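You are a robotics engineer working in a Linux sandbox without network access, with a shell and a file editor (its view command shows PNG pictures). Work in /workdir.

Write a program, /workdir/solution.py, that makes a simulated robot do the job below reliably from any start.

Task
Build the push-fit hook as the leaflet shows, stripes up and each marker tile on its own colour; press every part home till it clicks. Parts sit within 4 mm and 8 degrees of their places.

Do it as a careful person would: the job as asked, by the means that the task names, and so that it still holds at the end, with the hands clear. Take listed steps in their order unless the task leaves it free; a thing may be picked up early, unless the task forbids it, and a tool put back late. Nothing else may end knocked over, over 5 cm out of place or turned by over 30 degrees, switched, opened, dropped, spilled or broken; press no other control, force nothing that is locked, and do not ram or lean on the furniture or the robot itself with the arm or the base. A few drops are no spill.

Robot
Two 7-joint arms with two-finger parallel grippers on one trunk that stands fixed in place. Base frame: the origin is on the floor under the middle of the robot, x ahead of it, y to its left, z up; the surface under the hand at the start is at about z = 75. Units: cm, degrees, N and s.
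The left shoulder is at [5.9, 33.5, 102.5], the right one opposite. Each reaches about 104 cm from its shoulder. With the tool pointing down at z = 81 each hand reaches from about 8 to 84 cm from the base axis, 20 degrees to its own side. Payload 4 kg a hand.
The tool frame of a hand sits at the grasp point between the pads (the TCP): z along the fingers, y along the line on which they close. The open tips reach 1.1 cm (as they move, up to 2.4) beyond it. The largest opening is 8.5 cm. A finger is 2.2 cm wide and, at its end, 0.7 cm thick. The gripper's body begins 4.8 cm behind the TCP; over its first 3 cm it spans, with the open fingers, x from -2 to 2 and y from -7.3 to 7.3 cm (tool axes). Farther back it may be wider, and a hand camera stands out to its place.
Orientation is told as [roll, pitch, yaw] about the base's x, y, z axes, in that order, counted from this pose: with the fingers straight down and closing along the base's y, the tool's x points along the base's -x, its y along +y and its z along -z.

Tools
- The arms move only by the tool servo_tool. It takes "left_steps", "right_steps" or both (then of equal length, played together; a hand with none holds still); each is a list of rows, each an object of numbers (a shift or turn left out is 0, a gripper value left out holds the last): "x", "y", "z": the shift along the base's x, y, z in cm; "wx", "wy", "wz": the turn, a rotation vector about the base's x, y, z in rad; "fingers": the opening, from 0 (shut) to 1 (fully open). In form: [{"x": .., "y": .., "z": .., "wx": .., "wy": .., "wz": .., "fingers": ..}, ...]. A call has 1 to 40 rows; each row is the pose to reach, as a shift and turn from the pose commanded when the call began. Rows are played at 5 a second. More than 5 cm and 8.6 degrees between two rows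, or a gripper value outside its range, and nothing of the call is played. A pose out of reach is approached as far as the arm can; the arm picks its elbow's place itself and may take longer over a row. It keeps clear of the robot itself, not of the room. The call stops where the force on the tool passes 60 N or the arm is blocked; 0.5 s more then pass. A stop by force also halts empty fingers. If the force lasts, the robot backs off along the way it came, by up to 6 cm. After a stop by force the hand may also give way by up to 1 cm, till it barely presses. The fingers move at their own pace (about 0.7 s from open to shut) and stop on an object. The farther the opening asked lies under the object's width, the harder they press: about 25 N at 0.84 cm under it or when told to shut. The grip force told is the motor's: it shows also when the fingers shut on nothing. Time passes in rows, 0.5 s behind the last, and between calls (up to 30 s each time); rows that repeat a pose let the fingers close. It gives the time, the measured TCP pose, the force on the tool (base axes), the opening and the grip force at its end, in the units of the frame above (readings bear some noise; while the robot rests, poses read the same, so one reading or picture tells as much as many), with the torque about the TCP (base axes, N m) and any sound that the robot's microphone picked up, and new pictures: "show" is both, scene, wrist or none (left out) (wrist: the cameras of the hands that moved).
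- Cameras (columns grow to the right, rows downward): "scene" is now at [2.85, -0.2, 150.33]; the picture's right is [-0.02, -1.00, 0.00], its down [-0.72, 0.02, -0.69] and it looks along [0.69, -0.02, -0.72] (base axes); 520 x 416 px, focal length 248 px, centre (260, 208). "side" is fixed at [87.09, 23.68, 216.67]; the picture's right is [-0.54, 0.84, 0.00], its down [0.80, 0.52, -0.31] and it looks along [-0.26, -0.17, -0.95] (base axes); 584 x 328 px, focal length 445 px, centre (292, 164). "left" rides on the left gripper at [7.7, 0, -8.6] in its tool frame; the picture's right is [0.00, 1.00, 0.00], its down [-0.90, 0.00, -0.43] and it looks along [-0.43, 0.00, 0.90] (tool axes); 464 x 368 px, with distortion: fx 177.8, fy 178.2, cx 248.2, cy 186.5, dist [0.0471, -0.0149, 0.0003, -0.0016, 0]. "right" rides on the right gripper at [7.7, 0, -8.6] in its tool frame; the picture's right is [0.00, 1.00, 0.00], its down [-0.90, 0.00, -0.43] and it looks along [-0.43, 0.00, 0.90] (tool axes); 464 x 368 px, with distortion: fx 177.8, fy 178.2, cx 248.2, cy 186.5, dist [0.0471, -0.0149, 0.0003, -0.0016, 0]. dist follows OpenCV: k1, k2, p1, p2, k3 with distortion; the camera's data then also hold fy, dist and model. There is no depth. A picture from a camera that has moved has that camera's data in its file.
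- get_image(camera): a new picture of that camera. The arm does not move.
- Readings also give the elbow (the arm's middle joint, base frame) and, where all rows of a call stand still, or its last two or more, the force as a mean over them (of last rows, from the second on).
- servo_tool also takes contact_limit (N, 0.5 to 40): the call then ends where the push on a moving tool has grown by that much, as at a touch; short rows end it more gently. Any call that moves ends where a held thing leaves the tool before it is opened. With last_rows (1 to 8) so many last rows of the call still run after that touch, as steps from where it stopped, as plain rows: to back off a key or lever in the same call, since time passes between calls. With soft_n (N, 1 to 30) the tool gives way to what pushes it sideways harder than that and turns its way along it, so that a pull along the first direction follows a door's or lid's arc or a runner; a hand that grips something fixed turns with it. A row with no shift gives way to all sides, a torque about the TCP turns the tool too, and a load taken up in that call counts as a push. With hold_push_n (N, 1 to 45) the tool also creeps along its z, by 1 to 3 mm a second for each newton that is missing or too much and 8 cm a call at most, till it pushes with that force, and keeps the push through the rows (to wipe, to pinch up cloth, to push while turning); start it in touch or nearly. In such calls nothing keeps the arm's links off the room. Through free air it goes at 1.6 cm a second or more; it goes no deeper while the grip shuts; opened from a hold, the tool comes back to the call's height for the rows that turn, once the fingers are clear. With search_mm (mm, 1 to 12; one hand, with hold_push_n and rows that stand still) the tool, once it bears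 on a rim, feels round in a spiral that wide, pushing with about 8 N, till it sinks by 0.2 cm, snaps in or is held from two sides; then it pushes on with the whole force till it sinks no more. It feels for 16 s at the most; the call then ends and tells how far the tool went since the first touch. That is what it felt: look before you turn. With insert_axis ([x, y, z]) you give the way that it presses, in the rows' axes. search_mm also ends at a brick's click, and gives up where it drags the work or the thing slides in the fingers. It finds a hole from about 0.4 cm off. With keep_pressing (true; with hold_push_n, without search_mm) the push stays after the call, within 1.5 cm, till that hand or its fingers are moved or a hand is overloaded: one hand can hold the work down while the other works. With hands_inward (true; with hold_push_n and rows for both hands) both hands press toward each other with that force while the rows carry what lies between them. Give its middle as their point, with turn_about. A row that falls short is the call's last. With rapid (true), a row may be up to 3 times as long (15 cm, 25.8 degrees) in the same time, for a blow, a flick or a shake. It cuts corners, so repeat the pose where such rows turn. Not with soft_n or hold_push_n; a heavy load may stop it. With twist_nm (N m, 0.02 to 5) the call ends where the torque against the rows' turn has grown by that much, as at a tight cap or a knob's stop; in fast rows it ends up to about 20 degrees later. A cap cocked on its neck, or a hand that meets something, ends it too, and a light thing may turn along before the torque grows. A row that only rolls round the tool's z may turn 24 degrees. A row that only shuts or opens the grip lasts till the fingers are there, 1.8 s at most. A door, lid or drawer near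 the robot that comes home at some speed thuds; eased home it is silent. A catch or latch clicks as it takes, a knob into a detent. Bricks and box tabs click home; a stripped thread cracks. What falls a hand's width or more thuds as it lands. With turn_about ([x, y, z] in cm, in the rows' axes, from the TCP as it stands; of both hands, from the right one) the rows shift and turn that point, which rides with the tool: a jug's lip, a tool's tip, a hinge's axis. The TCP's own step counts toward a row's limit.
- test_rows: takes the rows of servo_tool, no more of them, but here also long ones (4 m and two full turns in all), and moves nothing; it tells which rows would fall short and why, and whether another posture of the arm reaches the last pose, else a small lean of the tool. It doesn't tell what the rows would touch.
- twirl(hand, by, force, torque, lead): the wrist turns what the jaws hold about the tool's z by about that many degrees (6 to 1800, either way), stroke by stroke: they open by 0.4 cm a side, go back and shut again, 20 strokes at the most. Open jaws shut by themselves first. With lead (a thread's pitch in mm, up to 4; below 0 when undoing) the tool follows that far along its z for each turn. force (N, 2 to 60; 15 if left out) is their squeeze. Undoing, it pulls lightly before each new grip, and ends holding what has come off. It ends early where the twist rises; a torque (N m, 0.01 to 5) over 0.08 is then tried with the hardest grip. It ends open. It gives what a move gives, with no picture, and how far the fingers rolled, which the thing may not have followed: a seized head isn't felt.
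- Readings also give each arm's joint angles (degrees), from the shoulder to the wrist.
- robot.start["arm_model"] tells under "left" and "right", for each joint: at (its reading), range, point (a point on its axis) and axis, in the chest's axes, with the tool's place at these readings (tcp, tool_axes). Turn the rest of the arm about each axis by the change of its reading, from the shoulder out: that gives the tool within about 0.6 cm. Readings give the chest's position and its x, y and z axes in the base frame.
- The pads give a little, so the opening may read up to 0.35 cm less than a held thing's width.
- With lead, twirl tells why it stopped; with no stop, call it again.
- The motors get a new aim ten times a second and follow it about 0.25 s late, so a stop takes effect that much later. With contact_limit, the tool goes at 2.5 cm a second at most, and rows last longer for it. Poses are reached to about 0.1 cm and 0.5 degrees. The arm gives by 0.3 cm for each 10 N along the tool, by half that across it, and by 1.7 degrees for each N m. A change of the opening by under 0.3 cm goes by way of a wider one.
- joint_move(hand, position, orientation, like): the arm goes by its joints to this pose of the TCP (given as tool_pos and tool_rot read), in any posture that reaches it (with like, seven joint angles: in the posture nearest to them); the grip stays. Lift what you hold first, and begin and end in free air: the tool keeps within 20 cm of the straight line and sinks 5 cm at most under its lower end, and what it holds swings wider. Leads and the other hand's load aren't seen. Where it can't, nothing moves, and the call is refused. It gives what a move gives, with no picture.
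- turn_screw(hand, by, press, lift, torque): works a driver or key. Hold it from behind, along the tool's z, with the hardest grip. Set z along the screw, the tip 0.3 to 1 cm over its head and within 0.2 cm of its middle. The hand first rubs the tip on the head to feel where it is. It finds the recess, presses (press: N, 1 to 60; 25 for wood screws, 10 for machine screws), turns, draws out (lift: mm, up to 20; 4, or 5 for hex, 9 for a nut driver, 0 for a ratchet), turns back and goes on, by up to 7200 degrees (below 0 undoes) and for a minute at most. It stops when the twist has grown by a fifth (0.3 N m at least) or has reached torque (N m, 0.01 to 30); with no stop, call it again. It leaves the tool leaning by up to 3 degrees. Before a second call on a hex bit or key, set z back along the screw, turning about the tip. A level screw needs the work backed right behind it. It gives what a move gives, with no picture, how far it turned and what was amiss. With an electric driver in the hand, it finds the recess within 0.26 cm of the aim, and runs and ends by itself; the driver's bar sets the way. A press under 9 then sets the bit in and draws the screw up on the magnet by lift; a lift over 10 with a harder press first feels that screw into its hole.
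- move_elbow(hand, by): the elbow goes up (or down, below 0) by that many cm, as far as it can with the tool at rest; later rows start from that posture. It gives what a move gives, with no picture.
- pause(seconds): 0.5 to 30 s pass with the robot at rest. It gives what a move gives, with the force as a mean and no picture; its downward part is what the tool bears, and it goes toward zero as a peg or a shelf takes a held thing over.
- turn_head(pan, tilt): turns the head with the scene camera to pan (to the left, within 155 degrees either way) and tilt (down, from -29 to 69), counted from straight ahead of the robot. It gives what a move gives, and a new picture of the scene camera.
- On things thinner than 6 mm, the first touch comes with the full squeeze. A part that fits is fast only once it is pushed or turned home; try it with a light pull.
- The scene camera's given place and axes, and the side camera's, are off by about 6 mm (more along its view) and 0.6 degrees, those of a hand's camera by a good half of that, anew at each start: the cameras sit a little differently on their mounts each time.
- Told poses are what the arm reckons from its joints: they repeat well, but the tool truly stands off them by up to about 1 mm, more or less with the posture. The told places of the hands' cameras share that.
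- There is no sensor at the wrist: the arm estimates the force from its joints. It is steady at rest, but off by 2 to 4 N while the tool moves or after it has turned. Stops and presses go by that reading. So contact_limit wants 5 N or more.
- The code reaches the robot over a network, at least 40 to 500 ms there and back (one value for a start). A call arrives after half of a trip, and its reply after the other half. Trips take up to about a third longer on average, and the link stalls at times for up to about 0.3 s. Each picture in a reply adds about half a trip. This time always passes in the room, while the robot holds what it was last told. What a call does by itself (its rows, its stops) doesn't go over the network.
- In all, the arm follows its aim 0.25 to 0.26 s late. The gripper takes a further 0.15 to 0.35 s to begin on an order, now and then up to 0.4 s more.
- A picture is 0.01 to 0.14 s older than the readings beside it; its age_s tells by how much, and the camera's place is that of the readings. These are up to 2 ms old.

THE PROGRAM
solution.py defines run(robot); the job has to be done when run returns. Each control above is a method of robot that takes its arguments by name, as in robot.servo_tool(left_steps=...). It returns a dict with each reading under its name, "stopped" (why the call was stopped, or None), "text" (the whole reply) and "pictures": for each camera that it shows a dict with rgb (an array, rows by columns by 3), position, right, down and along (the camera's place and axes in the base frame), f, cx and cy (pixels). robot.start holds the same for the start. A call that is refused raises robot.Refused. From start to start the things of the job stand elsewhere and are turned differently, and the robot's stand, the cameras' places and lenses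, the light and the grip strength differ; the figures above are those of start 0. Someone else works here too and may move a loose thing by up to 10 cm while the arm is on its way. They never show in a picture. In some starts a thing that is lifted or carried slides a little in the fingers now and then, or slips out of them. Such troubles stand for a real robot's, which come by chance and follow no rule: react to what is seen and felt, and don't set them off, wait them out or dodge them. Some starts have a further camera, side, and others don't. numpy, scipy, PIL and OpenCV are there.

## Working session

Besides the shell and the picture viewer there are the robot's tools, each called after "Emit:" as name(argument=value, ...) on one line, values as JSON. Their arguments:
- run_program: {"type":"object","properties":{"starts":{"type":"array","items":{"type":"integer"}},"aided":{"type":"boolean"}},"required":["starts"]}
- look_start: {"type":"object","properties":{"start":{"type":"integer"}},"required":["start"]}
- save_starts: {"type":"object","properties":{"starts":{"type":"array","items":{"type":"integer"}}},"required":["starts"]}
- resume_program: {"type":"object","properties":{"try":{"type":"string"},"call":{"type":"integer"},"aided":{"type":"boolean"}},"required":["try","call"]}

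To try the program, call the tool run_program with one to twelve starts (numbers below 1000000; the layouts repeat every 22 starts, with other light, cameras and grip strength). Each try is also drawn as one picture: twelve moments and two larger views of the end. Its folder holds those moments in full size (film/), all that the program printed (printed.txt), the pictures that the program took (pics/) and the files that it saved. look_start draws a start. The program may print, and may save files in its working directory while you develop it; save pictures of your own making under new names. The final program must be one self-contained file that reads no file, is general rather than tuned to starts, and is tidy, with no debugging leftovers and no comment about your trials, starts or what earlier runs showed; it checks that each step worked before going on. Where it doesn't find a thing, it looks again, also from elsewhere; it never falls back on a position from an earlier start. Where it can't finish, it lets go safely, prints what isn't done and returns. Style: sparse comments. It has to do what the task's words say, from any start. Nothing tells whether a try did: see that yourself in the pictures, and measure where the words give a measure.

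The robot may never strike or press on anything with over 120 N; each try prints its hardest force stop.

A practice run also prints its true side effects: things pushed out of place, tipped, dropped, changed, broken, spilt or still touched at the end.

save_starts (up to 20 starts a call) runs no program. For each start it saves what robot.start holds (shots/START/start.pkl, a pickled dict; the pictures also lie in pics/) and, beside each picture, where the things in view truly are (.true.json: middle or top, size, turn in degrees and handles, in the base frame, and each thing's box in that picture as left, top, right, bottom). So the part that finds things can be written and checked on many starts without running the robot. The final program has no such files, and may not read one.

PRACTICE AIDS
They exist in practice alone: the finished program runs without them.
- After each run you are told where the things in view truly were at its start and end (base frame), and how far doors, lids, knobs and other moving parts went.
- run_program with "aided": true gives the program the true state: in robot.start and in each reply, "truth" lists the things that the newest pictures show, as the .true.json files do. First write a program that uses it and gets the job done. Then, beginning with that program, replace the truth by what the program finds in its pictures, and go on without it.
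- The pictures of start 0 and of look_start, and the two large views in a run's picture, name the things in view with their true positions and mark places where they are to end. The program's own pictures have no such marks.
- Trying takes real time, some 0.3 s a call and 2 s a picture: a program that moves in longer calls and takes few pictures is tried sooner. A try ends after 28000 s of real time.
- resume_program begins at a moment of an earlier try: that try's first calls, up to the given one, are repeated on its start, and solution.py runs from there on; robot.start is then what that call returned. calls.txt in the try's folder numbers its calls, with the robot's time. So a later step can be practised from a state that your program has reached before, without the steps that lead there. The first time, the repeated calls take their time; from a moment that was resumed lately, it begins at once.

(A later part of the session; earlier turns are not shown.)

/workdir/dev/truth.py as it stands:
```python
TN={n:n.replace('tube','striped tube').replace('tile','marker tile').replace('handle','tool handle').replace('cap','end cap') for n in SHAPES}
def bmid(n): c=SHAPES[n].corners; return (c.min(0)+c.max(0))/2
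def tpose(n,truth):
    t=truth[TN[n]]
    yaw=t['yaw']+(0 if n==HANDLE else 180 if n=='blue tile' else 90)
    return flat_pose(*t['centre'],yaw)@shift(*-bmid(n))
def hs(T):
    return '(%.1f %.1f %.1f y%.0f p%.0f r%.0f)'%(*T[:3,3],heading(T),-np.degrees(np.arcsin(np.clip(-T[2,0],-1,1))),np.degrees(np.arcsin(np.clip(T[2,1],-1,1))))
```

```bash
cd /workdir && cat src/e_arms.py src/f_plan.py
```

```text
# ---------------------------------------------------------------- the arms

UPPER_ARM, FOREARM, HAND_LENGTH = 42.1, 31.4, 31.0
FULL_OPENING = 8.5
TRANSIT = TABLE + 17


def arm_points(hand, T, swivel=25.0):
    """Shoulder, elbow and wrist for one or many hand poses, with the elbow up and swung outward."""
    shoulder = np.array([6.0, 33.2 * SIDE[hand], 102.5])
    wrist = T[..., :3, 3] - HAND_LENGTH * T[..., :3, 2]
    span, along = np.linalg.norm(wrist - shoulder, axis=-1, keepdims=True), unit(wrist - shoulder)
    out = unit(np.cross(Z, along))
    a = np.minimum((span ** 2 + UPPER_ARM ** 2 - FOREARM ** 2) / (2 * span), UPPER_ARM - 0.01)
    s = np.radians(swivel) * SIDE[hand]
    elbow = shoulder + a * along + np.sqrt(UPPER_ARM ** 2 - a * a) * (np.cos(s) * np.cross(along, out) + np.sin(s) * out)
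    return shoulder, elbow, wrist


def posture(hand, T):
    shoulder, elbow, wrist = arm_points(hand, T)
    links = [Z, unit(elbow - shoulder), unit(wrist - elbow), T[..., :3, 2]]
    hinges = [unit(np.cross(a, b)) for a, b in zip(links, links[1:])]
    bends = [np.arccos(np.clip((a * b).sum(-1), -1, 1)) for a, b in zip(links, links[1:])]
    rolls = [np.arctan2((np.cross(a, b) * axis).sum(-1), (a * b).sum(-1)) * SIDE[hand]
             for a, b, axis in zip([Y] + hinges, hinges + [-T[..., :3, 1]], [-Z] + links[1:])]
    return np.degrees([rolls[0], bends[0], rolls[1], bends[1], rolls[2], bends[2], rolls[3]])


def strain(hand, T):
    """A cost that rises toward the arm's limits and is infinite out of reach."""
    q, wrist = abs(posture(hand, T)), arm_points(hand, T)[2]
    room = np.min([q[3] - 18, 138 - q[3], 165 - q[4], 112 - q[5], q[5] - 8, 168 - q[6], 3 * (wrist[..., 0] - 22)], axis=0)
    return np.where(room > 0, 1.5 * ramp(room, 30, 0) ** 2, np.inf)


def arm_line(hand, T):
    joints = [*arm_points(hand, T), T[:3, 3] - 20 * T[:3, 2]]
    return np.vstack([np.linspace(a, b, 8) for a, b in zip(joints, joints[1:])])


def sweep(hand, A, B):
    """Poses on the straight way from A to B, rolling the way round that the wrist allows."""
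    axis = np.cross(A[:3, 2], B[:3, 2])
    lean = unit(axis) * np.arctan2(np.linalg.norm(axis), A[:3, 2] @ B[:3, 2])
    roll = heading(inv(spin(lean) @ A) @ B)
    wrist_turn = SIDE[hand] * (posture(hand, B)[6] - posture(hand, A)[6])
    roll = wrist_turn + wrap(roll - wrist_turn)
    poses = []
    for share in np.linspace(0, 1, 3 + int(max(apart(A, B)[0] / 3.6, np.hypot(roll, np.degrees(np.linalg.norm(lean))) / 7.5))):
        poses.append(spin(share * lean) @ A @ turn(Z, share * roll))
        poses[-1][:3, 3] = A[:3, 3] + share * (B[:3, 3] - A[:3, 3])
    return poses


def sweep_by_vertical(hand, A, B):
    """Like sweep, but a leaning hand comes upright half way, so that its wrist does not stretch out."""
    if max(tilt_of(T @ TOOL_DOWN) for T in (A, B)) < 20:
        return sweep(hand, A, B)
    options = np.array([hand_pose((A + B)[:3, 3] / 2, yaw) for yaw in range(0, 360, 15)])
    costs = strain(hand, options) + [len(sweep(hand, A, T)) ** 2 + len(sweep(hand, T, B)) ** 2 for T in options]
    return sweep(hand, A, options[costs.argmin()]) + sweep(hand, options[costs.argmin()], B)[1:]


class Arms:
    def __init__(self, robot):
        self.robot, self.state = robot, dict(robot.start)
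        self.mounts = {hand: np.eye(4) for hand in HANDS}
        self.gripping = {}  # for a closed hand, the width of what it holds
        self.clicked = False
        self.popped = []    # where the hands were when a joint was heard to open

    def call(self, tool, **arguments):
        try:
            reply = getattr(self.robot, tool)(**arguments)
        except self.robot.Refused as refusal:
            raise Setback(f"{tool} was refused: {refusal}") from refusal
        self.state.update(reply)
        self.clicked |= any(word in str(reply.get("heard")) for word in ("snap", "click"))
        if "pop" in str(reply.get("heard")):
            self.popped = [self.pose(hand) for hand in HANDS]
        return reply

    def pose(self, hand):
        T = shift(*self.state[hand + "_tool_pos"])
        T[:3, :3] = Rotation.from_euler("xyz", self.state[hand + "_tool_rot"], degrees=True).as_matrix()
        return T @ TOOL_DOWN

    def width(self, hand):
        return float(np.clip(self.state[hand + "_gripper_width"], 0, FULL_OPENING))

    def look(self, hand):
        picture = self.call("get_image", camera=hand)["pictures"][hand]
        return View(picture, self.mounts[hand], [s for h in HANDS for s in hand_solids(self.pose(h), self.width(h))])

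    def follow(self, paths, speed=20.0, opening=None, **options):
        """Moves each hand through its poses; False if the motion was stopped."""
        tracks = {}
        for hand, poses in paths.items():
            tracks[hand] = []
            for A, B in zip([self.pose(hand)] + poses, poses):
                distance, angle = apart(A, B)
                count = 1 + int(max(5 * distance / speed, angle / 8.2))
                tracks[hand] += [blend(A, B, (k + 1) / count) for k in range(count)]
        length = max(map(len, tracks.values())) + 1
        for rows in np.array_split(np.arange(length), 1 + length // 41):
            steps = {}
            for hand, track in tracks.items():
                start, fingers = self.pose(hand), {} if opening is None else {"fingers": min(opening / FULL_OPENING, 1.0)}
                moves = [np.r_[T[:3, 3] - start[:3, 3], rotvec_between(start, T)]
                         for T in (track[min(k, len(track) - 1)] for k in rows)]
                steps[hand + "_steps"] = [dict(zip(("x", "y", "z", "wx", "wy", "wz"), m.tolist()), **fingers) for m in moves]
            if self.call("servo_tool", **steps, **options)["stopped"]:
                return False
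        return True

    def move(self, hand, *poses, **options):
        self.follow({hand: list(poses)}, **options)
        self.check_grips()
        distance, angle = apart(self.pose(hand), poses[-1])
        if distance > 0.6 or angle > 3:
            raise Setback(f"the {hand} hand stopped {distance:.1f} cm and {angle:.0f} degrees short of its goal")

    def feel(self, hand, goal, force, speed=2.5):
        """Moves until a touch; gives the way that is left."""
        self.follow({hand: [goal]}, speed, contact_limit=force)
        return apart(self.pose(hand), goal)[0]

    def settle(self, hand, goal):
        """Moves slowly, and again while a remainder is left."""
        for _ in range(3):
            distance, angle = apart(self.pose(hand), goal)
            if distance > 0.04 or angle > 0.4:
                self.move(hand, goal, speed=6)

    def open(self, hand, width):
        self.call("servo_tool", **{hand + "_steps": [{"fingers": min(width / FULL_OPENING, 1.0)}] * 2})
        self.gripping.pop(hand, None)

    def grip(self, hand, width):
        self.gripping[hand] = width
        self.call("servo_tool", **{hand + "_steps": [{"fingers": 0.0}] * 2})
        self.check_grips()

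    def check_grips(self):
        if self.gripping and self.popped:
            raise Setback("a joint has popped open")
        for hand, width in self.gripping.items():
            if abs(self.width(hand) - width) > 0.45:
                raise Setback(f"the {hand} fingers are {self.width(hand):.1f} cm apart instead of {width:.1f}")

    def rise(self, hand):
        if self.pose(hand)[2, 3] < TRANSIT - 1:
            self.follow({hand: [at_height(self.pose(hand), TRANSIT)]})

    def swing(self, hand, T):
        """Crosses free air by the joints, which also restores the arm's posture."""
        self.rise(hand)
        angles = Rotation.from_matrix((T @ TOOL_DOWN)[:3, :3]).as_euler("xyz", degrees=True)
        try:
            self.call("joint_move", hand=hand, position=T[:3, 3].tolist(), orientation=angles.tolist(),
                      like=posture(hand, T).tolist())
        except Setback:
            self.move(hand, *sweep(hand, self.pose(hand), T))

    def detour(self, hand, T):
        """The largest turn of a joint that it takes to reach one or many poses."""
        return abs(posture(hand, T).T - self.state[hand + "_joint angles"]).max(-1)

    def rest(self, hand):
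        poses = np.array([hand_pose((44, 46 * SIDE[hand], TRANSIT), yaw) for yaw in range(0, 360, 20)])
        self.swing(hand, poses[(self.detour(hand, poses) + 20 * strain(hand, poses)).argmin()])

    def make_way(self, hand, *goals):
        """Sends the other arm to rest if it is free and near this one's way."""
        other, poses = OTHER[hand], [self.pose(hand), *goals]
        mine = np.vstack([[*arm_line(hand, T), T[:3, 3]] for A, B in zip(poses, goals) for T in sweep(hand, A, B)])
        theirs = np.vstack([arm_line(other, self.pose(other)), self.pose(other)[:3, 3]])
        if other not in self.gripping and cKDTree(mine[:, :2]).query(theirs[:, :2])[0].min() < 24:
            self.rest(other)

    def travel(self, hand, goal, opening=None):
        """Takes an empty hand to a pose above the things on the table."""
        self.make_way(hand, goal)
        here, other = self.pose(hand), OTHER[hand]
        if apart(here, goal)[0] < 12 and self.detour(hand, goal) < 35:
            level = max(here[2, 3], goal[2, 3])
            self.move(hand, at_height(here, level), at_height(goal, level), goal, opening=opening)
            return
        above = at_height(goal, max(goal[2, 3], TRANSIT))
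        if other in self.gripping:
            above = shift(*4 * unit(goal[:2, 3] - self.pose(other)[:2, 3])) @ above
        self.swing(hand, within_reach(hand, above))
        self.move(hand, goal, opening=opening)


def within_reach(hand, T):
    shoulder, _, wrist = arm_points(hand, T)
    excess = np.linalg.norm(wrist - shoulder) - (UPPER_ARM + FOREARM - 1.0)
    return shift(*max(excess, 0) * 1.2 * unit(shoulder[:2] - wrist[:2])) @ T

# ---------------------------------------------------------------- planning grasps

HOVER = 5.0
MIDFIELD = np.array([48.0, 0.0, TABLE])  # where both hands reach well
RUN_UP = PLUG + 0.8
PLAY = 0.8  # the gap between an opened finger and the part


def hand_planes(width, play):
    return np.array([planes for planes, _ in hand_solids(np.eye(4), width, play)])


def hand_points(width, play=0.0):
    """Points along the edges of a hand's solids."""
    return np.vstack([np.linspace(corners[i], corners[i ^ bit], 2 + int(np.linalg.norm(corners[i] - corners[i ^ bit]) / 1.5))
                      for _, corners in hand_solids(np.eye(4), width, play) for i in (0, 3, 5, 6) for bit in (1, 2, 4)])


OPEN_HAND, CLOSED_HAND = hand_points(FULL_OPENING), hand_points(0)


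def clearance(planes, T, points):
    planes = planes @ inv(T)
    return (planes[..., :3] @ points.T + planes[..., 3:]).max(1).min(initial=9.0)


def closeness(gaps, least, ample):
    """A cost that rises as a gap narrows and is infinite under the least."""
    return np.where(gaps < least, np.inf, ramp(gaps, ample, least))


class Grasps:
    """All the hand poses, in a shape's frame, that pinch it without touching it elsewhere."""

    def __init__(self, shape):
        entries, points = [], shape.points
        angles, plays = (range(0, 360, 15), (PLAY, 0.35)) if len(shape.attitudes) > 1 else (range(120, 241, 15), (PLAY,))
        for frame, width, cost in shape.pinches:
            planes = hand_planes(width + 0.4, PLAY - 0.2)
            near = points[np.linalg.norm(points - frame[:3, 3], axis=1) < 11][::2]
            for angle, flip, depth in itertools.product(angles, (0, 180), (1.05, 0.75, 0.45, 0.15)):
                T = frame @ turn(Y, angle) @ turn(Z, flip) @ shift(z=depth - finger_reach(width))
                if clearance(planes, T, near) > 0.12:
                    entries += [(T, frame[:3, 3], width, play, cost + 2.5 * (1.05 - depth) ** 2 + 4 * (PLAY - play))
                                for play in plays]
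        self.poses, self.centres, self.widths, self.plays, self.costs = map(np.array, zip(*entries))


class ArmModel:
    """A hand and its arm, for keeping two of them apart."""

    def __init__(self, hand, T, width):
        self.pose, self.planes = T, hand_planes(width, PLAY)
        self.points, self.line = apply(T, hand_points(width, PLAY)), arm_line(hand, T)
        self.tree = cKDTree(self.line)

    def gap_to(self, other, offset=np.zeros(3)):
        return min(clearance(other.planes, other.pose, self.points + offset),
                   clearance(self.planes, self.pose, other.points - offset),
                   other.tree.query(self.line + offset)[0].min() - 10,
                   other.tree.query(self.points[::3] + offset)[0].min() - 5,
                   self.tree.query(other.points[::3] - offset)[0].min() - 5)


def staged(name):
    return PLACES[name] @ shift(-RUN_UP)


def working_zone(names):
    """Points of the table, in the handle's frame, that fingers and parts cover while these parts are joined."""
    zone = []
    for name in names:
        low, high = SHAPES[name].corners.min(0), SHAPES[name].corners.max(0)
        if name not in TILES:
            xs, ys = np.linspace(low[0] - RUN_UP, 0, 6), np.linspace(low[1] - 2.4, high[1] + 2.4, 4)
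            zone += [apply(PLACES[name], np.array([x, y, 0])) for x in xs for y in ys]
    return np.reshape(zone, (-1, 3))


def on_grid(values, points):
    cells = (points[..., :2] - GRID[0, 0, :2]) / CELL
    return ndimage.map_coordinates(values, np.moveaxis(cells, -1, 0), order=1)
```

```bash
cd /workdir && cat src/g_scene.py src/h_look.py; cat dev/build.py
```

```text
# ---------------------------------------------------------------- what is known of the table

class Scene:
    """Where things are. The handle stands for the whole work: joined parts become part of its shape."""

    def __init__(self):
        self.shapes, self.poses = dict(SHAPES), {}
        self.members = {name: [name] for name in SHAPES}
        self.trays, self.leaflet, self.room = [], None, None
        self.grasp_cache = {}
        self.marker_read = dict.fromkeys(SHAPES, False)

    @property
    def built(self):
        return self.members[HANDLE]

    @property
    def to_come(self):
        return [name for name in HOSTS if name in self.members]

    def group(self, names):
        names = [name for name in SHAPES if name in names]
        self.members[names[0]], self.shapes[names[0]] = names, assembly(names)
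        self.grasp_cache.pop(names[0], None)

    def merge(self, name):
        self.group(self.built + self.members.pop(name))
        del self.shapes[name]
        self.poses.pop(name, None)

    def split(self, name, pose):
        """Makes a part, with all that it carries, a body of its own again."""
        tail = [name]
        for part in self.built[1:]:
            if HOSTS[part] in tail:
                tail.append(part)
        self.group(tail)
        self.group(set(self.built) - set(tail))
        self.poses[name] = pose

    def grasps(self, name):
        if name not in self.grasp_cache:
            self.grasp_cache[name] = Grasps(self.shapes[name])
        return self.grasp_cache[name]

    def middle(self, name):
        return apply(self.poses[name], self.shapes[name].middle)

    def solids(self, *without):
        return [s for name, T in self.poses.items() if name not in without for s in self.shapes[name].solids_at(T)]

    def solids_around(self, member):
        others = (SHAPES[name].solids_at(self.poses[HANDLE] @ PLACES[name]) for name in self.built if name != member)
        return sum(others, self.solids(HANDLE))

    def obstacles(self, *without):
        points = [apply(T, self.shapes[name].points) for name, T in self.poses.items() if name not in without]
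        points += [apply(T, TRAY_RIM) for T in self.trays]
        points += [apply(T, TRAY_RINGS) for T in sorted(self.trays, key=lambda T: T[1, 3])[:1]]
        return np.vstack(points + [np.zeros((1, 3))])

    def gap_to_leaflet(self, points):
        if self.leaflet is None:
            return np.full(points.shape[:-1], 99.0)
        foot, half_width = self.leaflet
        local = apply(inv(foot @ turn(Y, LEAFLET_LEAN)), points)
        return np.maximum(-local[..., 0], abs(local[..., 1]) - half_width)

    def search_area(self):
        return (np.hypot(GRID[..., 0] - 6, abs(GRID[..., 1]) - 33) < 84) & (self.gap_to_leaflet(GRID) > 0.5)

    def map_room(self, views):
        """For each cell of the table, its distance from what has to stay where it is."""
        free = cv2.morphologyEx(bare_table(views), cv2.MORPH_CLOSE, disc(1.5)) > 0.5
        parts = np.vstack([apply(T, self.shapes[name].points) for name, T in self.poses.items()])
        free |= cKDTree(parts[:, :2]).query(GRID[..., :2], distance_upper_bound=4)[0] < 3.5
        for tray in self.trays:
            free &= outside(TRAY.solids_at(tray)[0][0], GRID + 0.6 * Z) > 0
        self.room = ndimage.distance_transform_edt(free & (self.gap_to_leaflet(GRID) > 2.5), CELL) - CELL / 2

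    def grasp_costs(self, name, T, wanted=True):
        """For each hand, how awkward each grasp is with the part at that pose."""
        grasps = self.grasps(name)
        hands = T @ grasps.poses
        tilt, roll = np.degrees([np.arccos(np.clip(-hands[:, 2, 2], -1, 1)), np.arcsin(np.clip(hands[:, 2, 1], -1, 1))])
        costs = np.full((2, len(hands)), np.inf)
        obstacles = self.obstacles(name)
        for width, play in set(zip(grasps.widths, grasps.plays)):
            some = np.flatnonzero((tilt < 65) & (abs(roll) < 40) & (grasps.widths == width) & (grasps.plays == play) & wanted)
            corners = np.vstack([corners for _, corners in hand_solids(np.eye(4), width, play)])
            corners = corners @ hands[some, :3, :3].transpose(0, 2, 1) + hands[some, None, :3, 3]
            cost = grasps.costs[some] + (tilt[some] / 40) ** 2 + (roll[some] / 20) ** 2
            cost += 2 * closeness(self.gap_to_leaflet(corners).min(1), 1.5, 5)
            floor = floor_at(apply(T, self.shapes[name].middle), self.trays)
            cost[corners[..., 2].min(1) < floor + 0.25] = np.inf
            cost += closeness(corners[:, -40:, 2].min(1) - floor, 1.2, 3)
            reach = np.array([np.maximum(strain(hand, hands[some]), strain(hand, shift(z=HOVER) @ hands[some])) for hand in HANDS])
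            planes = hand_planes(width - 0.6, play + 0.3)
            for k in np.flatnonzero(np.isfinite(cost + reach.min(0))):
                near = obstacles[((obstacles > corners[k].min(0) - 1) & (obstacles < corners[k].max(0) + 1)).all(1)]
                cost[k] += closeness(clearance(planes, hands[some[k]], near), 0.15, 0.9)
            costs[:, some] = cost + reach
        return costs

    def carry_costs(self, name, T):
        grasps = self.grasps(name)
        lever = np.linalg.norm(grasps.centres - self.shapes[name].balance_point, axis=1)
        wrists = np.array([posture(hand, T @ grasps.poses)[6] for hand in HANDS])
        return self.grasp_costs(name, T, lever < lever.min() + 5) + 0.3 * (lever - lever.min()), wrists

    def spare_spot(self, name, keep_free, near):
        """A roomy place for a part, off the given points and not far from another."""
        taken = np.vstack([self.obstacles(name), keep_free])
        room = np.minimum(self.room, cKDTree(taken[:, :2]).query(GRID[..., :2], distance_upper_bound=12)[0])
        merit = np.minimum(room, self.shapes[name].size / 2 + 5) - 0.12 * np.linalg.norm(GRID[..., :2] - near[:2], axis=-1)
        return GRID[np.unravel_index(merit.argmax(), merit.shape)]

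    def plan_carry(self, name, goals, keep_free, detour):
        """The first move (hand, grasp, pose of the part) on the cheapest way to one of the goals, if any."""
        shape, poses = self.shapes[name], [self.poses[name], *goals]
        nodes = [self.carry_costs(name, T) for T in poses]
        nodes[0][0][:] += [detour(hand, poses[0] @ self.grasps(name).poses) / 400 for hand in HANDS]

        def edge(a, b):
            return nodes[a][0] + nodes[b][0] + ((nodes[a][1] - nodes[b][1]) / 150) ** 2 + 4

        remaining = np.r_[np.inf, np.zeros(len(goals))]
        if min(edge(0, b).min() for b in range(1, len(poses))) > 14:
            spot = self.spare_spot(name, keep_free, MIDFIELD)
            if shape.marker is None:
                ways = shape.attitudes[:5]
            else:
                ways = [np.eye(4)] + [turn(X, angle) @ turn(Z, yaw) for angle in (48, 90) for yaw in range(0, 360, 90)]
            stops = [resting_pose(shape, turn(Z, yaw) @ way, spot) for way in ways for yaw in range(0, 360, 45)]
            poses += stops
            nodes += [self.carry_costs(name, T) for T in stops]
            edges = np.array([[edge(a, b).min() for b in range(len(poses))] for a in range(len(poses))])
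            remaining = np.r_[remaining, np.full(len(stops), np.inf)]
            for _ in range(3):
                remaining = np.minimum(remaining, (edges + remaining).min(1))
        total, b = min((edge(0, b).min() + remaining[b], b) for b in range(1, len(poses)))
        if not np.isfinite(total):
            return None
        h, k = np.unravel_index(edge(0, b).argmin(), nodes[0][0].shape)
        return HANDS[h], k, poses[b]

    def plan_drag(self, name):
        """A point on top of a part, and the shift that takes it farthest from its neighbours."""
        shape, T = self.shapes[name], self.poses[name]
        skin, points = apply(T, shape.skin[:, :3]), apply(T, shape.points)
        top = skin[skin[:, 2] > skin[:, 2].max() - 0.2]
        top = top[cKDTree(top).query(top.mean(0))[1]]
        neighbours = cKDTree(self.obstacles(name))

        def room_on(way):
            return sum(min(neighbours.query(moved)[0].min(), self.gap_to_leaflet(moved).min() - 1, 5)
                       for moved in (points + share * way for share in (0.2, 0.5, 1))) - 0.2 * np.linalg.norm(top + way - MIDFIELD)

        return top, max((apply(turn(Z, yaw), 4 * X) for yaw in range(0, 360, 15)), key=room_on)

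    def plan_touch(self, point, detour):
        """Hand and pose for pressing on a point with the closed fingertips."""
        options = []
        for hand, yaw, pitch in itertools.product(HANDS, range(0, 360, 30), (0, 15, 30)):
            T = hand_pose(point, yaw, pitch) @ shift(z=-finger_reach(0))
            gap = self.gap_to_leaflet(apply(T, CLOSED_HAND)).min()
            options.append((strain(hand, T) + 3 * closeness(gap, 0.3, 3) + pitch / 5 + detour(hand, T) / 200, hand, T))
        cost, hand, T = min(options, key=lambda option: option[0])
        if not np.isfinite(cost):
            raise Setback("the part is out of reach")
        return hand, T

    def plan_join(self, name, margin, detour):
        """Hand and grasp for holding the work, and for pushing the part."""
        work = self.poses[HANDLE]
        seat = work @ PLACES[name]
        options = []
        for body, T in ((HANDLE, work), (name, seat)):
            offsets = apply(inv(seat) @ T, self.grasps(body).centres)
            costs = self.grasp_costs(body, T, (abs(offsets[:, 1]) < 12) & (offsets[:, 0] < 24)
                                     & (self.grasps(body).costs < 1.7))
            costs += 0.03 * abs(offsets[:, 0]) + 0.4 * np.maximum(abs(offsets[:, 1]) - 1.2, 0)
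            if body == name:
                costs = np.maximum(costs, self.grasp_costs(name, work @ staged(name)))
            options.append(costs + [detour(hand, T @ self.grasps(body).poses) / 600 for hand in HANDS])
        totals = np.array([options[0][h][:, None] + options[1][1 - h] for h in range(2)])
        pairs = np.argwhere(np.isfinite(totals))
        models, back = {}, -RUN_UP * seat[:3, 0]
        for h, i, k in pairs[np.argsort(totals[tuple(pairs.T)])]:
            holder, pusher = HANDS[h], HANDS[1 - h]
            for hand, body, T, index in ((holder, HANDLE, work, i), (pusher, name, seat, k)):
                if (hand, body, index) not in models:
                    grasps = self.grasps(body)
                    models[hand, body, index] = ArmModel(hand, T @ grasps.poses[index], grasps.widths[index])
            holding, pushing = models[holder, HANDLE, i], models[pusher, name, k]
            if holding.tree.query(pushing.line)[0].min() > 10 + margin and all(
                    pushing.gap_to(holding, offset) > margin
                    for offset in (seat[:3, 0], back, back + HOVER * Z, back + 2 * HOVER * Z)):
                return holder, i, pusher, k
        raise Setback(f"the hands find no room to join the {name}")

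    def has_room(self, site, names):
        return on_grid(self.room, apply(site, working_zone(names))).min(initial=9.0) > 0.3

    def plan_site(self):
        """Where the work should lie so that as many of the coming parts as possible can be joined there."""
        spots = GRID[::2, ::2].reshape(-1, 3)
        spots = spots[on_grid(self.room, spots) > 3]
        loose = [self.middle(name) for name in self.poses if name != HANDLE]
        gaps = cKDTree(np.reshape(loose + [np.zeros(3)], (-1, 3))[:, :2]).query(GRID[..., :2])[0]
        for count in range(len(self.to_come), 0, -1):
            zone, sites = working_zone(self.built + self.to_come[:count]), []
            for yaw in range(60, 121, 5):
                points = apply(turn(Z, yaw), zone) + spots[:, None]
                middle = apply(turn(Z, yaw), working_zone(CHAIN).mean(0)) + spots
                cost = 3 * closeness(on_grid(self.room, points).min(1), 0.7, 2.5) + ((yaw - 90) / 25) ** 2
                cost += (((middle[:, :2] - [53, -3]) / [8, 10]) ** 2).sum(1) + (on_grid(gaps, points).min(1) < 4)
                sites.append((cost.min(), flat_pose(*spots[cost.argmin(), :2], TABLE + HALF, yaw)))
            cost, site = min(sites, key=lambda entry: entry[0])
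            if np.isfinite(cost):
                return site
        raise Setback("there is no room on the table for the hook")

# ---------------------------------------------------------------- looking

SURVEY = [(48, 24, 0, -12), (48, 12, 0, -12), (52, 14, 90, 0), (52, 42, 90, 0)]  # x, y, yaw, pitch of the left hand
WIDER_SURVEY = [(56, 60, 110, 0), (36, 56, 130, 0), (38, 30, 160, 0), (52, 14, 160, 0)]


def nearest_views(views, point, count=3):
    seeing = [view for view in views if view.sees(point[None])[0]]
    return sorted(seeing, key=lambda view: np.linalg.norm(view.pose[:3, 3] - point))[:count]


class Eyes:
    """Keeps the scene up to date with the hands' cameras."""

    def __init__(self, arms, scene):
        self.arms, self.scene = arms, scene
        self.calibrated = False

    def tour(self, stations):
        views = []
        for station in stations:
            self.arms.follow({hand: sweep(hand, self.arms.pose(hand), T)[1:] for hand, T in station.items()}, opening=FULL_OPENING)
            views += [self.arms.look(hand) for hand in station]
        return views

    def survey(self, doubted, wide):
        scene = self.scene
        stations = [{hand: hand_pose((x, y * SIDE[hand], TABLE + 27), yaw * SIDE[hand], pitch) for hand in HANDS}
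                    for x, y, yaw, pitch in SURVEY + WIDER_SURVEY * wide]
        for hand in sorted(HANDS, key=lambda hand: self.arms.pose(hand)[1, 3] * -SIDE[hand]):
            self.arms.travel(hand, stations[0][hand])
        views, first = self.tour(stations), not self.calibrated
        scene.leaflet = find_leaflet(views) or scene.leaflet
        closer = self.calibrate(views) if first else []
        trays = [refine(TRAY, T, views + closer, scene.solids())[1] for T in find_trays(views + closer)]
        scene.trays = [T if abs(heading(T)) < 90 else T @ turn(Z, 180) for T in trays]
        self.find_all(views + closer, None if first else doubted, SURE_FIT if first else 1.0)
        scene.map_room(views)

    def calibrate(self, overview):
        """Corrects each camera's mount from three looks at the coloured parts in the tray on its side."""
        scene, trays = self.scene, sorted(find_trays(overview), key=lambda T: -T[1, 3])
        if len(trays) < 2:
            raise Setback("the trays were not found")
        views = self.tour([{hand: within_reach(hand, shift(*tray[:2, 3], TABLE + z) @ turn(Y, -8) @ hand_pose((0, 0, 0), yaw * SIDE[hand], pitch))
                            for hand, tray in zip(HANDS, trays)} for yaw, z, pitch in ((90, 17, 0), (180, 13, 15), (35, 12, -10))])
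        area = scene.search_area()
        for name, shape in scene.shapes.items():
            if shape.colour in HUES and shape.marker is None:
                upright = copy.copy(shape)
                upright.attitudes = shape.attitudes[:1]
                quality, T = best_of(sightings(upright, shape.colour, views[:2], area, trays, scene.solids(name), 1))
                if quality > FAIR_FIT:
                    scene.poses[name] = T
        for hand, tray in zip(HANDS, trays):
            names = [name for name, T in scene.poses.items() if apart(T, tray)[0] < 22]
            bodies = [(scene.shapes[name], scene.poses[name], RESTING, scene.solids(name)) for name in names]
            own = [view for view in overview + views if view.mount is self.arms.mounts[hand]]
            poses, support = fit(bodies, own, np.geomspace(12, 1.5, 24), calibrate=True)
            note("calibrated", hand, support, self.arms.mounts[hand][:3, 3])  # dev
            if (support > 0.5).sum() < 2:
                self.arms.mounts[hand][:] = np.eye(4)
                raise Setback(f"the {hand} camera could not be calibrated")
            scene.poses.update(zip(names, poses))
        self.calibrated = True
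        return views

    def find_all(self, views, doubted, trusted):
        """Refits the known parts and seeks the others; a find of less than the trusted quality gets a closer look."""
        scene, last_seen = self.scene, {}
        for name in list(scene.poses):
            last_seen[name] = scene.middle(name)
            quality, T = refine(scene.shapes[name], scene.poses.pop(name), nearest_views(views, last_seen[name]), scene.solids())
            if quality > 0.48 and name != doubted:
                scene.poses[name] = T
        for name in sorted(scene.shapes, key=lambda name: (name not in last_seen, scene.shapes[name].colour not in HUES)):
            if name not in scene.poses and not (name in last_seen and self.inspect(name, last_seen[name], SURE_FIT - 0.1)):
                self.seek(name, views, trusted)

    def seek(self, name, views, trusted):
        """Seeks a part by its colour, or else by its grey plug: a tube may lie on its stripe."""
        scene, shape = self.scene, self.scene.shapes[name]
        for cue in dict.fromkeys([shape.colour, "grey"]):
            for quality, T in sightings(shape, cue, views, scene.search_area(), scene.trays, scene.solids())[:3]:
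                note("sighting", name, cue, quality, T, check=(name, T))  # dev
                if quality > trusted:
                    scene.poses[name] = T
                if quality > trusted or self.inspect(name, apply(T, shape.middle)):
                    return

    def close_views(self, around, stations=((0, -5), (0, 5), (9, 0))):
        """Close looks at a point, or none if it is out of reach."""
        options = []
        for hand, yaw, pitch in itertools.product(HANDS, range(0, 360, 30), (0, 15, 30)):
            middle = flat_pose(*around[:2], np.clip(2 * around[2] - TABLE + 4, TABLE + 11, TABLE + 16), yaw)
            poses = np.array([middle @ hand_pose((x - x * pitch / 27, y, 0), 0, pitch) for x, y in stations])
            gap = min(self.scene.gap_to_leaflet(apply(T, OPEN_HAND)).min() for T in poses)
            cost = strain(hand, poses).max() + closeness(gap, 2, 6) + pitch / 20 + self.arms.detour(hand, poses[0]) / 200
            options.append((cost, hand, poses))
        cost, hand, poses = min(options, key=lambda option: option[0])
        if not np.isfinite(cost):
            return []
        self.arms.travel(hand, poses[0], FULL_OPENING)
        return [self.arms.look(hand)] + self.tour([{hand: T} for T in poses[1:]])

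    def inspect(self, name, around, least=GOOD_FIT):
        """Finds a part near a point from close by."""
        scene, shape, views = self.scene, self.scene.shapes[name], self.close_views(around)
        if not views:
            return False
        quality, T = find_closely(shape, views, around, scene.trays, scene.solids(name))
        note("inspected", name, quality, T, check=(name, T))  # dev
        if quality < least:
            return False
        if name not in TILES and abs(T[2, 0]) > 0.9:  # it stands on end, and its other sides have not shown yet
            views += self.close_views(apply(T, shape.middle), ((8, -11), (8, 11)))
            note("rolls", np.array([refine(shape, T @ turn(X, roll), views, scene.solids(name))[0] for roll in (0, 90, 180, 270)]))  # dev
            _, T = best_of([refine(shape, T @ turn(X, roll), views, scene.solids(name)) for roll in (0, 90, 180, 270)])
        if name in (TIP, CAP):
            T = read_button(shape, T, views)
        turned = None if shape.marker is None else read_marker(shape, T, views, scene.solids(name))
        scene.poses[name], scene.marker_read[name] = T if turned is None else turned, turned is not None
        return True

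    def track(self, name, views):
        """Refits a resting part to close pictures; True if it has hardly moved."""
        scene, before = self.scene, self.scene.poses[name]
        quality, T = refine(scene.shapes[name], before, views, scene.solids(name))
        note("tracked", name, quality, np.array(apart(before, T)), check=(name, T))  # dev
        if quality < FAIR_FIT:
            raise Setback(f"the {name} is not where it was")
        scene.poses[name] = T
        distance, angle = apart(before, T)
        return distance < 0.6 and angle < 6

    def track_host(self, name, views):
        """Shifts the work so that the member which is to take a part fits best, since the joints have some play."""
        scene, host = self.scene, HOSTS[name]
        _, T = refine(SHAPES[host], scene.poses[HANDLE] @ PLACES[host], views, scene.solids_around(host), JOINED, SPANS[3:])
        note("host", _, (inv(scene.poses[HANDLE] @ PLACES[host]) @ T)[:3, 3], check=(host, T))  # dev
        scene.poses[HANDLE] = T @ inv(PLACES[host])

    def gaping_joint(self):
        """Looks along the work; gives a part that stands out of its socket and its pose, if there is one."""
        scene, poses, gaps, seen_from = self.scene, {}, [], np.zeros(3)
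        for name in [name for name in scene.built if name not in TILES]:
            work = poses[HOSTS[name]] @ inv(PLACES[HOSTS[name]]) if name in HOSTS else scene.poses[HANDLE]
            scene.poses[HANDLE], seat = work, work @ PLACES[name]
            if np.linalg.norm(apply(seat, SHAPES[name].middle) - seen_from) > 10:
                seen_from = apply(seat, SHAPES[name].middle)
                views = self.close_views(seen_from)
            others = [(planes + [0, 0, 0, 0.15], corners) for planes, corners in scene.solids_around(name)]
            fits = [refine(SHAPES[name], seat @ shift(-gap), views, others) for gap in np.arange(0, RUN_UP, 0.6)]
            _, poses[name] = best_of([(fits[0][0] + 0.03, fits[0][1])] + fits)
            gaps.append((-(inv(seat) @ poses[name])[0, 3], name))
            note("joint", name, gaps[-1][0], np.array([f[0] for f in fits]), check=(name, poses[name]))  # dev
        scene.poses[HANDLE] = poses[HANDLE]
        gap, name = best_of(gaps[1:])
        return (name, poses[name]) if gap > 0.35 else None

    def in_hand(self, hand, name, held, view):
        """The pose of a carried part in the hand's frame, allowing for a slide between the pads."""
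        shape, at = self.scene.shapes[name], self.arms.pose(hand)
        shape = with_marker_cells(shape) if self.scene.marker_read[name] else shape
        prior = freedom((0.5, 0.3, 0.5), (0.3, 1.2 if name in TILES else 3, 0.3), at)
        slides = [0 * Z] + [way * step for way in (at[:3, 2], -Z) for step in np.arange(0.35, 2.2, 0.35)]
        fits = [refine(shape, shift(*slide) @ at @ held, [view], (), prior, SPANS[2:]) for slide in slides]
        quality, T = best_of([(fits[0][0] + 0.03, fits[0][1])] + fits)
        note("in hand", name, np.array([fits[0][0], quality]), (inv(at) @ T)[:3, 3] - held[:3, 3], np.degrees(rotvec_between(held, inv(at) @ T))[1], check=(name, T))  # dev
        if quality < FAIR_FIT:
            raise Setback(f"the {name} has turned in the fingers")
        return inv(at) @ T
import glob,sys,re
src='\n'.join(open(f).read() for f in sorted(glob.glob('/workdir/src/*.py')))
if sys.argv[1]=='final': src=''.join(l for l in src.splitlines(True) if not l.rstrip().endswith('# dev'))
else:
    src+=open('/workdir/dev/truth.py').read()+open('/workdir/dev/spy.py').read()+'\n'+'\n'.join(sys.argv[2:])+'\n'
open('/workdir/solution.py','w').write(src); compile(src,'s','exec'); print(len(src.splitlines()),'lines')
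```

```bash
cd /workdir && python dev/build.py final && awk 'length>120{print FILENAME":"FNR": "length": "$0}' solution.py; cat dev/ed.py dev/undef.py; which flake8 pyflakes pycodestyle black ruff; grep -n -B3 -A2 "^# ------" solution.py | head -80
```

```text
1851 lines
solution.py:275: 121:     shape.pinches = [(flat_pose(0, 0, z, yaw), 2 * HALF, cost) for yaw in (0, 90) for z, cost in ((0, 0.0), (-0.8, 2.0))]
solution.py:796: 124:     cells = np.array([(MARKER_CELL * (col - 1.5), MARKER_CELL * (1.5 - row), 0.62) for row in range(4) for col in range(4)])
solution.py:816: 124:                 if unit(view.pose[:3, 3] - points[0]) @ option[:3, 2] > 0.3 and view.sees(points, shape.solids_at(T)).all()]
solution.py:817: 126:         return max(((without_shading @ levels).std() / levels.mean() for levels in seen), default=0.055 + 0.01 * option[2, 2])
solution.py:848: 121:     elbow = shoulder + a * along + np.sqrt(UPPER_ARM ** 2 - a * a) * (np.cos(s) * np.cross(along, out) + np.sin(s) * out)
solution.py:865: 122:     room = np.min([q[3] - 18, 138 - q[3], 165 - q[4], 112 - q[5], q[5] - 8, 168 - q[6], 3 * (wrist[..., 0] - 22)], axis=0)
solution.py:882: 127:     for share in np.linspace(0, 1, 3 + int(max(apart(A, B)[0] / 3.6, np.hypot(roll, np.degrees(np.linalg.norm(lean))) / 7.5))):
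solution.py:941: 122:                 start, fingers = self.pose(hand), {} if opening is None else {"fingers": min(opening / FULL_OPENING, 1.0)}
solution.py:944: 125:                 steps[hand + "_steps"] = [dict(zip(("x", "y", "z", "wx", "wy", "wz"), m.tolist()), **fingers) for m in moves]
solution.py:1049: 125:     return np.vstack([np.linspace(corners[i], corners[i ^ bit], 2 + int(np.linalg.norm(corners[i] - corners[i ^ bit]) / 1.5))
solution.py:1071: 121:         angles, plays = (range(0, 360, 15), (PLAY, 0.35)) if len(shape.attitudes) > 1 else (range(120, 241, 15), (PLAY,))
solution.py:1207: 126:             some = np.flatnonzero((tilt < 65) & (abs(roll) < 40) & (grasps.widths == width) & (grasps.plays == play) & wanted)
solution.py:1215: 131:             reach = np.array([np.maximum(strain(hand, hands[some]), strain(hand, shift(z=HOVER) @ hands[some])) for hand in HANDS])
solution.py:1233: 123:         merit = np.minimum(room, self.shapes[name].size / 2 + 5) - 0.12 * np.linalg.norm(GRID[..., :2] - near[:2], axis=-1)
solution.py:1275: 131:                        for moved in (points + share * way for share in (0.2, 0.5, 1))) - 0.2 * np.linalg.norm(top + way - MIDFIELD)
solution.py:1364: 131:             self.arms.follow({hand: sweep(hand, self.arms.pose(hand), T)[1:] for hand, T in station.items()}, opening=FULL_OPENING)
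solution.py:1387: 146:         views = self.tour([{hand: within_reach(hand, shift(*tray[:2, 3], TABLE + z) @ turn(Y, -8) @ hand_pose((0, 0, 0), yaw * SIDE[hand], pitch))
solution.py:1388: 131:                             for hand, tray in zip(HANDS, trays)} for yaw, z, pitch in ((90, 17, 0), (180, 13, 15), (35, 12, -10))])
solution.py:1414: 129:             quality, T = refine(scene.shapes[name], scene.poses.pop(name), nearest_views(views, last_seen[name]), scene.solids())
solution.py:1417: 122:         for name in sorted(scene.shapes, key=lambda name: (name not in last_seen, scene.shapes[name].colour not in HUES)):
solution.py:1418: 123:             if name not in scene.poses and not (name in last_seen and self.inspect(name, last_seen[name], SURE_FIT - 0.1)):
solution.py:1438: 121:             cost = strain(hand, poses).max() + closeness(gap, 2, 6) + pitch / 20 + self.arms.detour(hand, poses[0]) / 200
solution.py:1476: 124:         _, T = refine(SHAPES[host], scene.poses[HANDLE] @ PLACES[host], views, scene.solids_around(host), JOINED, SPANS[3:])
solution.py:1609: 128:             if floor_at(scene.middle(name), scene.trays) == TABLE and cKDTree(zone[:, :2]).query(corners[:, :2])[0].min() < 1.5:
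solution.py:1816: 123:                 arms.call("servo_tool", **{hand + "_steps": [{}] * 5}, hold_push_n=10, search_mm=4, insert_axis=[0, 0, -1])
def sub(f,*pairs):
    import glob
    f=glob.glob('/workdir/src/%s_*.py'%f)[0]; s=open(f).read()
    for a,b in zip(pairs[::2],pairs[1::2]):
        if isinstance(a,tuple):
            i=s.index(a[0]); j=s.index(a[1],i) if a[1] else len(s); s=s[:i]+b+s[j:]
        else:
            assert a in s,(f,a); s=s.replace(a,b)
    open(f,'w').write(s)
import ast,builtins,sys,symtable
src=open('/workdir/solution.py').read()
top=symtable.symtable(src,'s','exec')
G={s.get_name() for s in top.get_symbols() if s.is_assigned() or s.is_imported() or s.is_namespace()}
used=set()
def walk(t):
    for s in t.get_symbols():
        if s.is_referenced() and (s.is_global() or t is top):
            used.add(s.get_name())
            if s.get_name() not in G and not hasattr(builtins,s.get_name()): print('undefined',s.get_name(),'in',t.get_name())
    for c in t.get_children(): walk(c)
walk(top)
print('unused globals',G-used)
tree=ast.parse(src)
defs={n.name for c in ast.walk(tree) if isinstance(c,ast.ClassDef) for n in c.body if isinstance(n,ast.FunctionDef)}
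attrs={n.attr for n in ast.walk(tree) if isinstance(n,ast.Attribute)}
print('unused methods',defs-attrs)
stored={n.attr for n in ast.walk(tree) if isinstance(n,ast.Attribute) and isinstance(n.ctx,ast.Store)}
own={n.attr for n in ast.walk(tree) if isinstance(n,ast.Attribute) and ast.unparse(n.value) in ('self','arms','scene','self.arms','self.scene','self.eyes','job','view','shape','grasps')}
print('unknown attrs',own-defs-stored)
20-    """A step did not work out."""
21-
22-
23:# ---------------------------------------------------------------- poses (4 x 4, cm and degrees)
24-
25-def shift(x=0.0, y=0.0, z=0.0):
--
91-    return T
92-
93-
94:# ---------------------------------------------------------------- the kit and the leaflet's hook
95-
96-HALF = 1.4
--
320-TRAY_RINGS = np.vstack([np.c_[circle(-9.2, 0.9, 8) + [0, y], np.full(8, 1.8)] for y in (-6, 0, 6)])
321-
322-
323:# ---------------------------------------------------------------- pictures and pose fitting
324-
325-LENS = np.array([7.7, 0.0, -8.6])
--
565-
566-
567-
568:# ---------------------------------------------------------------- finding things
569-
570-CELL = 0.5
--
830-    return shape
831-
832-
833:# ---------------------------------------------------------------- the arms
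834-
835-UPPER_ARM, FOREARM, HAND_LENGTH = 42.1, 31.4, 31.0
--
1032-    return shift(*max(excess, 0) * 1.2 * unit(shoulder[:2] - wrist[:2])) @ T
1033-
1034-
1035:# ---------------------------------------------------------------- planning grasps
1036-
1037-HOVER = 5.0
--
1116-    return ndimage.map_coordinates(values, np.moveaxis(cells, -1, 0), order=1)
1117-
1118-
1119:# ---------------------------------------------------------------- what is known of the table
1120-
1121-class Scene:
--
1340-        raise Setback("there is no room on the table for the hook")
1341-
1342-
1343:# ---------------------------------------------------------------- looking
1344-
1345-SURVEY = [(48, 24, 0, -12), (48, 12, 0, -12), (52, 14, 90, 0), (52, 42, 90, 0)]  # x, y, yaw, pitch of the left hand
--
1506-        return inv(at) @ T
1507-
1508-
1509:# ---------------------------------------------------------------- the job
1510-
1511-ATTEMPTS = 8which: no flake8 in (/usr/local/sbin:/usr/local/bin:/usr/sbin:/usr/bin:/sbin:/bin)
which: no pyflakes in (/usr/local/sbin:/usr/local/bin:/usr/sbin:/usr/bin:/sbin:/bin)
which: no pycodestyle in (/usr/local/sbin:/usr/local/bin:/usr/sbin:/usr/bin:/sbin:/bin)
which: no black in (/usr/local/sbin:/usr/local/bin:/usr/sbin:/usr/bin:/sbin:/bin)
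which: no ruff in (/usr/local/sbin:/usr/local/bin:/usr/sbin:/usr/bin:/sbin:/bin)
```

```bash
cd /workdir && grep -c "drag" runs/01[345]*/out.txt | grep -v ":0"; grep "search" runs/01[0345]*/out.txt | cut -c1-250 | head; grep -h "SETBACK" runs/01[0345]*/out.txt | sed 's/.*SETBACK//; s/[0-9.]*//g' | sed -E 's/^ (orange|red|purple|green|teal|blue|black|yellow|grey) [a-z]+ //' | sort | uniq -c | sort -rn; cat dev/spy.py
```

```text
runs/015_start36/out.txt:1
runs/015_start42/out.txt:3
runs/010_start21/out.txt:[497 1122s] search ['heard: snap', 'stopped in row 5 (right hand): it sank and bears again, or is held from two sides; the commanded pose is now the measured one']
runs/013_start32/out.txt:[544 973s] search ['heard: snap', 'stopped in row 5 (right hand): it sank and bears again, or is held from two sides; the commanded pose is now the measured one']
runs/015_start36/out.txt:[733 1459s] search ['heard: snap', 'stopped in row 5 (right hand): it sank and bears again, or is held from two sides; the commanded pose is now the measured one']
runs/015_start42/out.txt:[761 1521s] search ['heard: snap', 'stopped in row 5 (right hand): it sank and bears again, or is held from two sides; the commanded pose is now the measured one']
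     38 the left fingers are  cm apart instead of 
     36 the right fingers are  cm apart instead of 
      8 the purple tube was not found
      6 the red tile was not found
      5 the purple tube is not where it was
      4 the orange tube is not where it was
      4 no hand can move the red tile from where it lies
      4 no hand can move the green tile from where it lies
      3 the teal tube was not found
      2 the right hand stopped  cm and  degrees short of its goal
      1 the work has moved
      1 the teal tube is not where it was
      1 the red tile is not where it was
      1 the red tee is not where it was
      1 the plug does not enter the socket
      1 it is not known which way the marker is turned

import pickle,time,traceback
np.set_printoptions(suppress=True,precision=2,linewidth=200)
SPY=None; RESUME=None; HOOK=None; DROP=0
def note(*a,check=None):
    s=SPY
    if s is None: return
    o=[hs(x) if isinstance(x,np.ndarray) and x.shape==(4,4) else '%.2f'%x if isinstance(x,(float,np.floating)) else str(x) for x in a]
    if check and check[1] is not None and TN[check[0]] in s.truth:
        n,T=check; t=s.truth[TN[n]]
        o.append('ERR %s y%.1f t%.0f/%s'%(apply(T,bmid(n))-t['centre'],wrap(heading(T)-heading(tpose(n,s.truth))),tilt_of(T),t.get('tilt')))
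    if check: s.fits.append((s.n,a[0],check))
    print('[%d %.0fs]'%(s.n,s.clock),*o,file=s.out)
class Spy:
    def __init__(s,robot):
        global SPY; SPY=s
        s.r=robot; s.start=robot.start; s.Refused=robot.Refused; s.n=0; s.clock=0; s.truth={}; s.pics={}; s.fits=[]; s.dropped=set(); s.rng=np.random.default_rng(int(np.asarray(robot.start['pictures']['left']['rgb']).sum()) if DROP else 0)
        s.out=open('out.txt','w',buffering=1); s.raw=open('raw.txt','w',buffering=1); s.t0=time.process_time(); s.w0=time.time()
    def __getattr__(s,tool):
        def f(**k):
            s.n+=1
            if DROP and tool=='servo_tool' and 'carry' in [f.name for f in traceback.extract_stack()]:
                (h,(n,_)),=s.job.held.items(); rows=k[h+'_steps']
                if n not in s.dropped and np.hypot(rows[-1]['x'],rows[-1]['y'])>3:
                    s.dropped.add(n)
                    if s.rng.random()<(max(DROP,.7) if n in TILES else DROP):
                        i=int(s.rng.integers(1,len(rows))); k[h+'_steps']=(rows[:i]+[dict(r,fingers=.6) for r in rows[i:i+3]])[:40]
                        s.r.servo_tool(**k); s.n+=1; k={h+'_steps':[{'fingers':0.0}]*2}; note('TEST DROP',n,i,len(rows))
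            try: r=getattr(s.r,tool)(**k)
            except s.Refused as e:
                note('REFUSED',tool,str(e)[:200]); raise
            s.clock=r.get('clock',s.clock)
            if r.get('pictures'):
                for t in r.get('truth') or []: s.truth[t['name']]=t
            print(s.n,tool,{a:((len(b),{c:round(d,2) for c,d in b[-1].items()}) if 'steps' in a else np.round(b,1).tolist() if isinstance(b,list) else b) for a,b in k.items()},'=>',r['text'].replace('\n',' | ')[:1200] if tool!='get_image' else '',file=s.raw)
            if r['stopped'] or r.get('heard'): note('  *',tool,r['stopped'],r.get('heard'))
            if tool=='get_image':
                j=s.job; s.pics[s.n]=dict(cam=k['camera'],pic={a:b for a,b in r['pictures'][k['camera']].items() if a!='rgb'},read={a:b for a,b in j.arms.state.items() if 'tool' in a or 'width' in a or 'joint' in a},truth=dict(s.truth),poses=dict(j.scene.poses),built=list(j.scene.built),png=cv2.imencode('.png',np.asarray(r['pictures'][k['camera']]['rgb']))[1])
                if len(s.pics)%10==0: s.dump()
            return r
        return f
    def prepare(s,j):
        s.job=j
        if RESUME:
            l=pickle.load(open('/workdir/runs/%s/log.pkl'%RESUME[0],'rb')); p=l['pics'][max(n for n in l['pics'] if n<=RESUME[1])]
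            for h in HANDS: j.arms.mounts[h][:]=l['mounts'][h]
            for b in p['built'][1:]: j.scene.merge(b)
            j.scene.poses=dict(p['poses']); j.scene.trays=l['trays']; j.scene.leaflet=l['leaflet']; j.scene.room=l['room']; j.site=l['site']; j.eyes.calibrated=True
        if HOOK: exec(HOOK,globals(),dict(job=j))
    def dump(s):
        j=s.job; pickle.dump(dict(pics=s.pics,fits=s.fits,mounts=j.arms.mounts,trays=j.scene.trays,leaflet=j.scene.leaflet,room=j.scene.room,site=j.site),open('log.pkl','wb'))
    def finish(s):
        s.dump(); print('calls',s.n,'clock %.0f cpu %.0f wall %.0f'%(s.clock,time.process_time()-s.t0,time.time()-s.w0))
```

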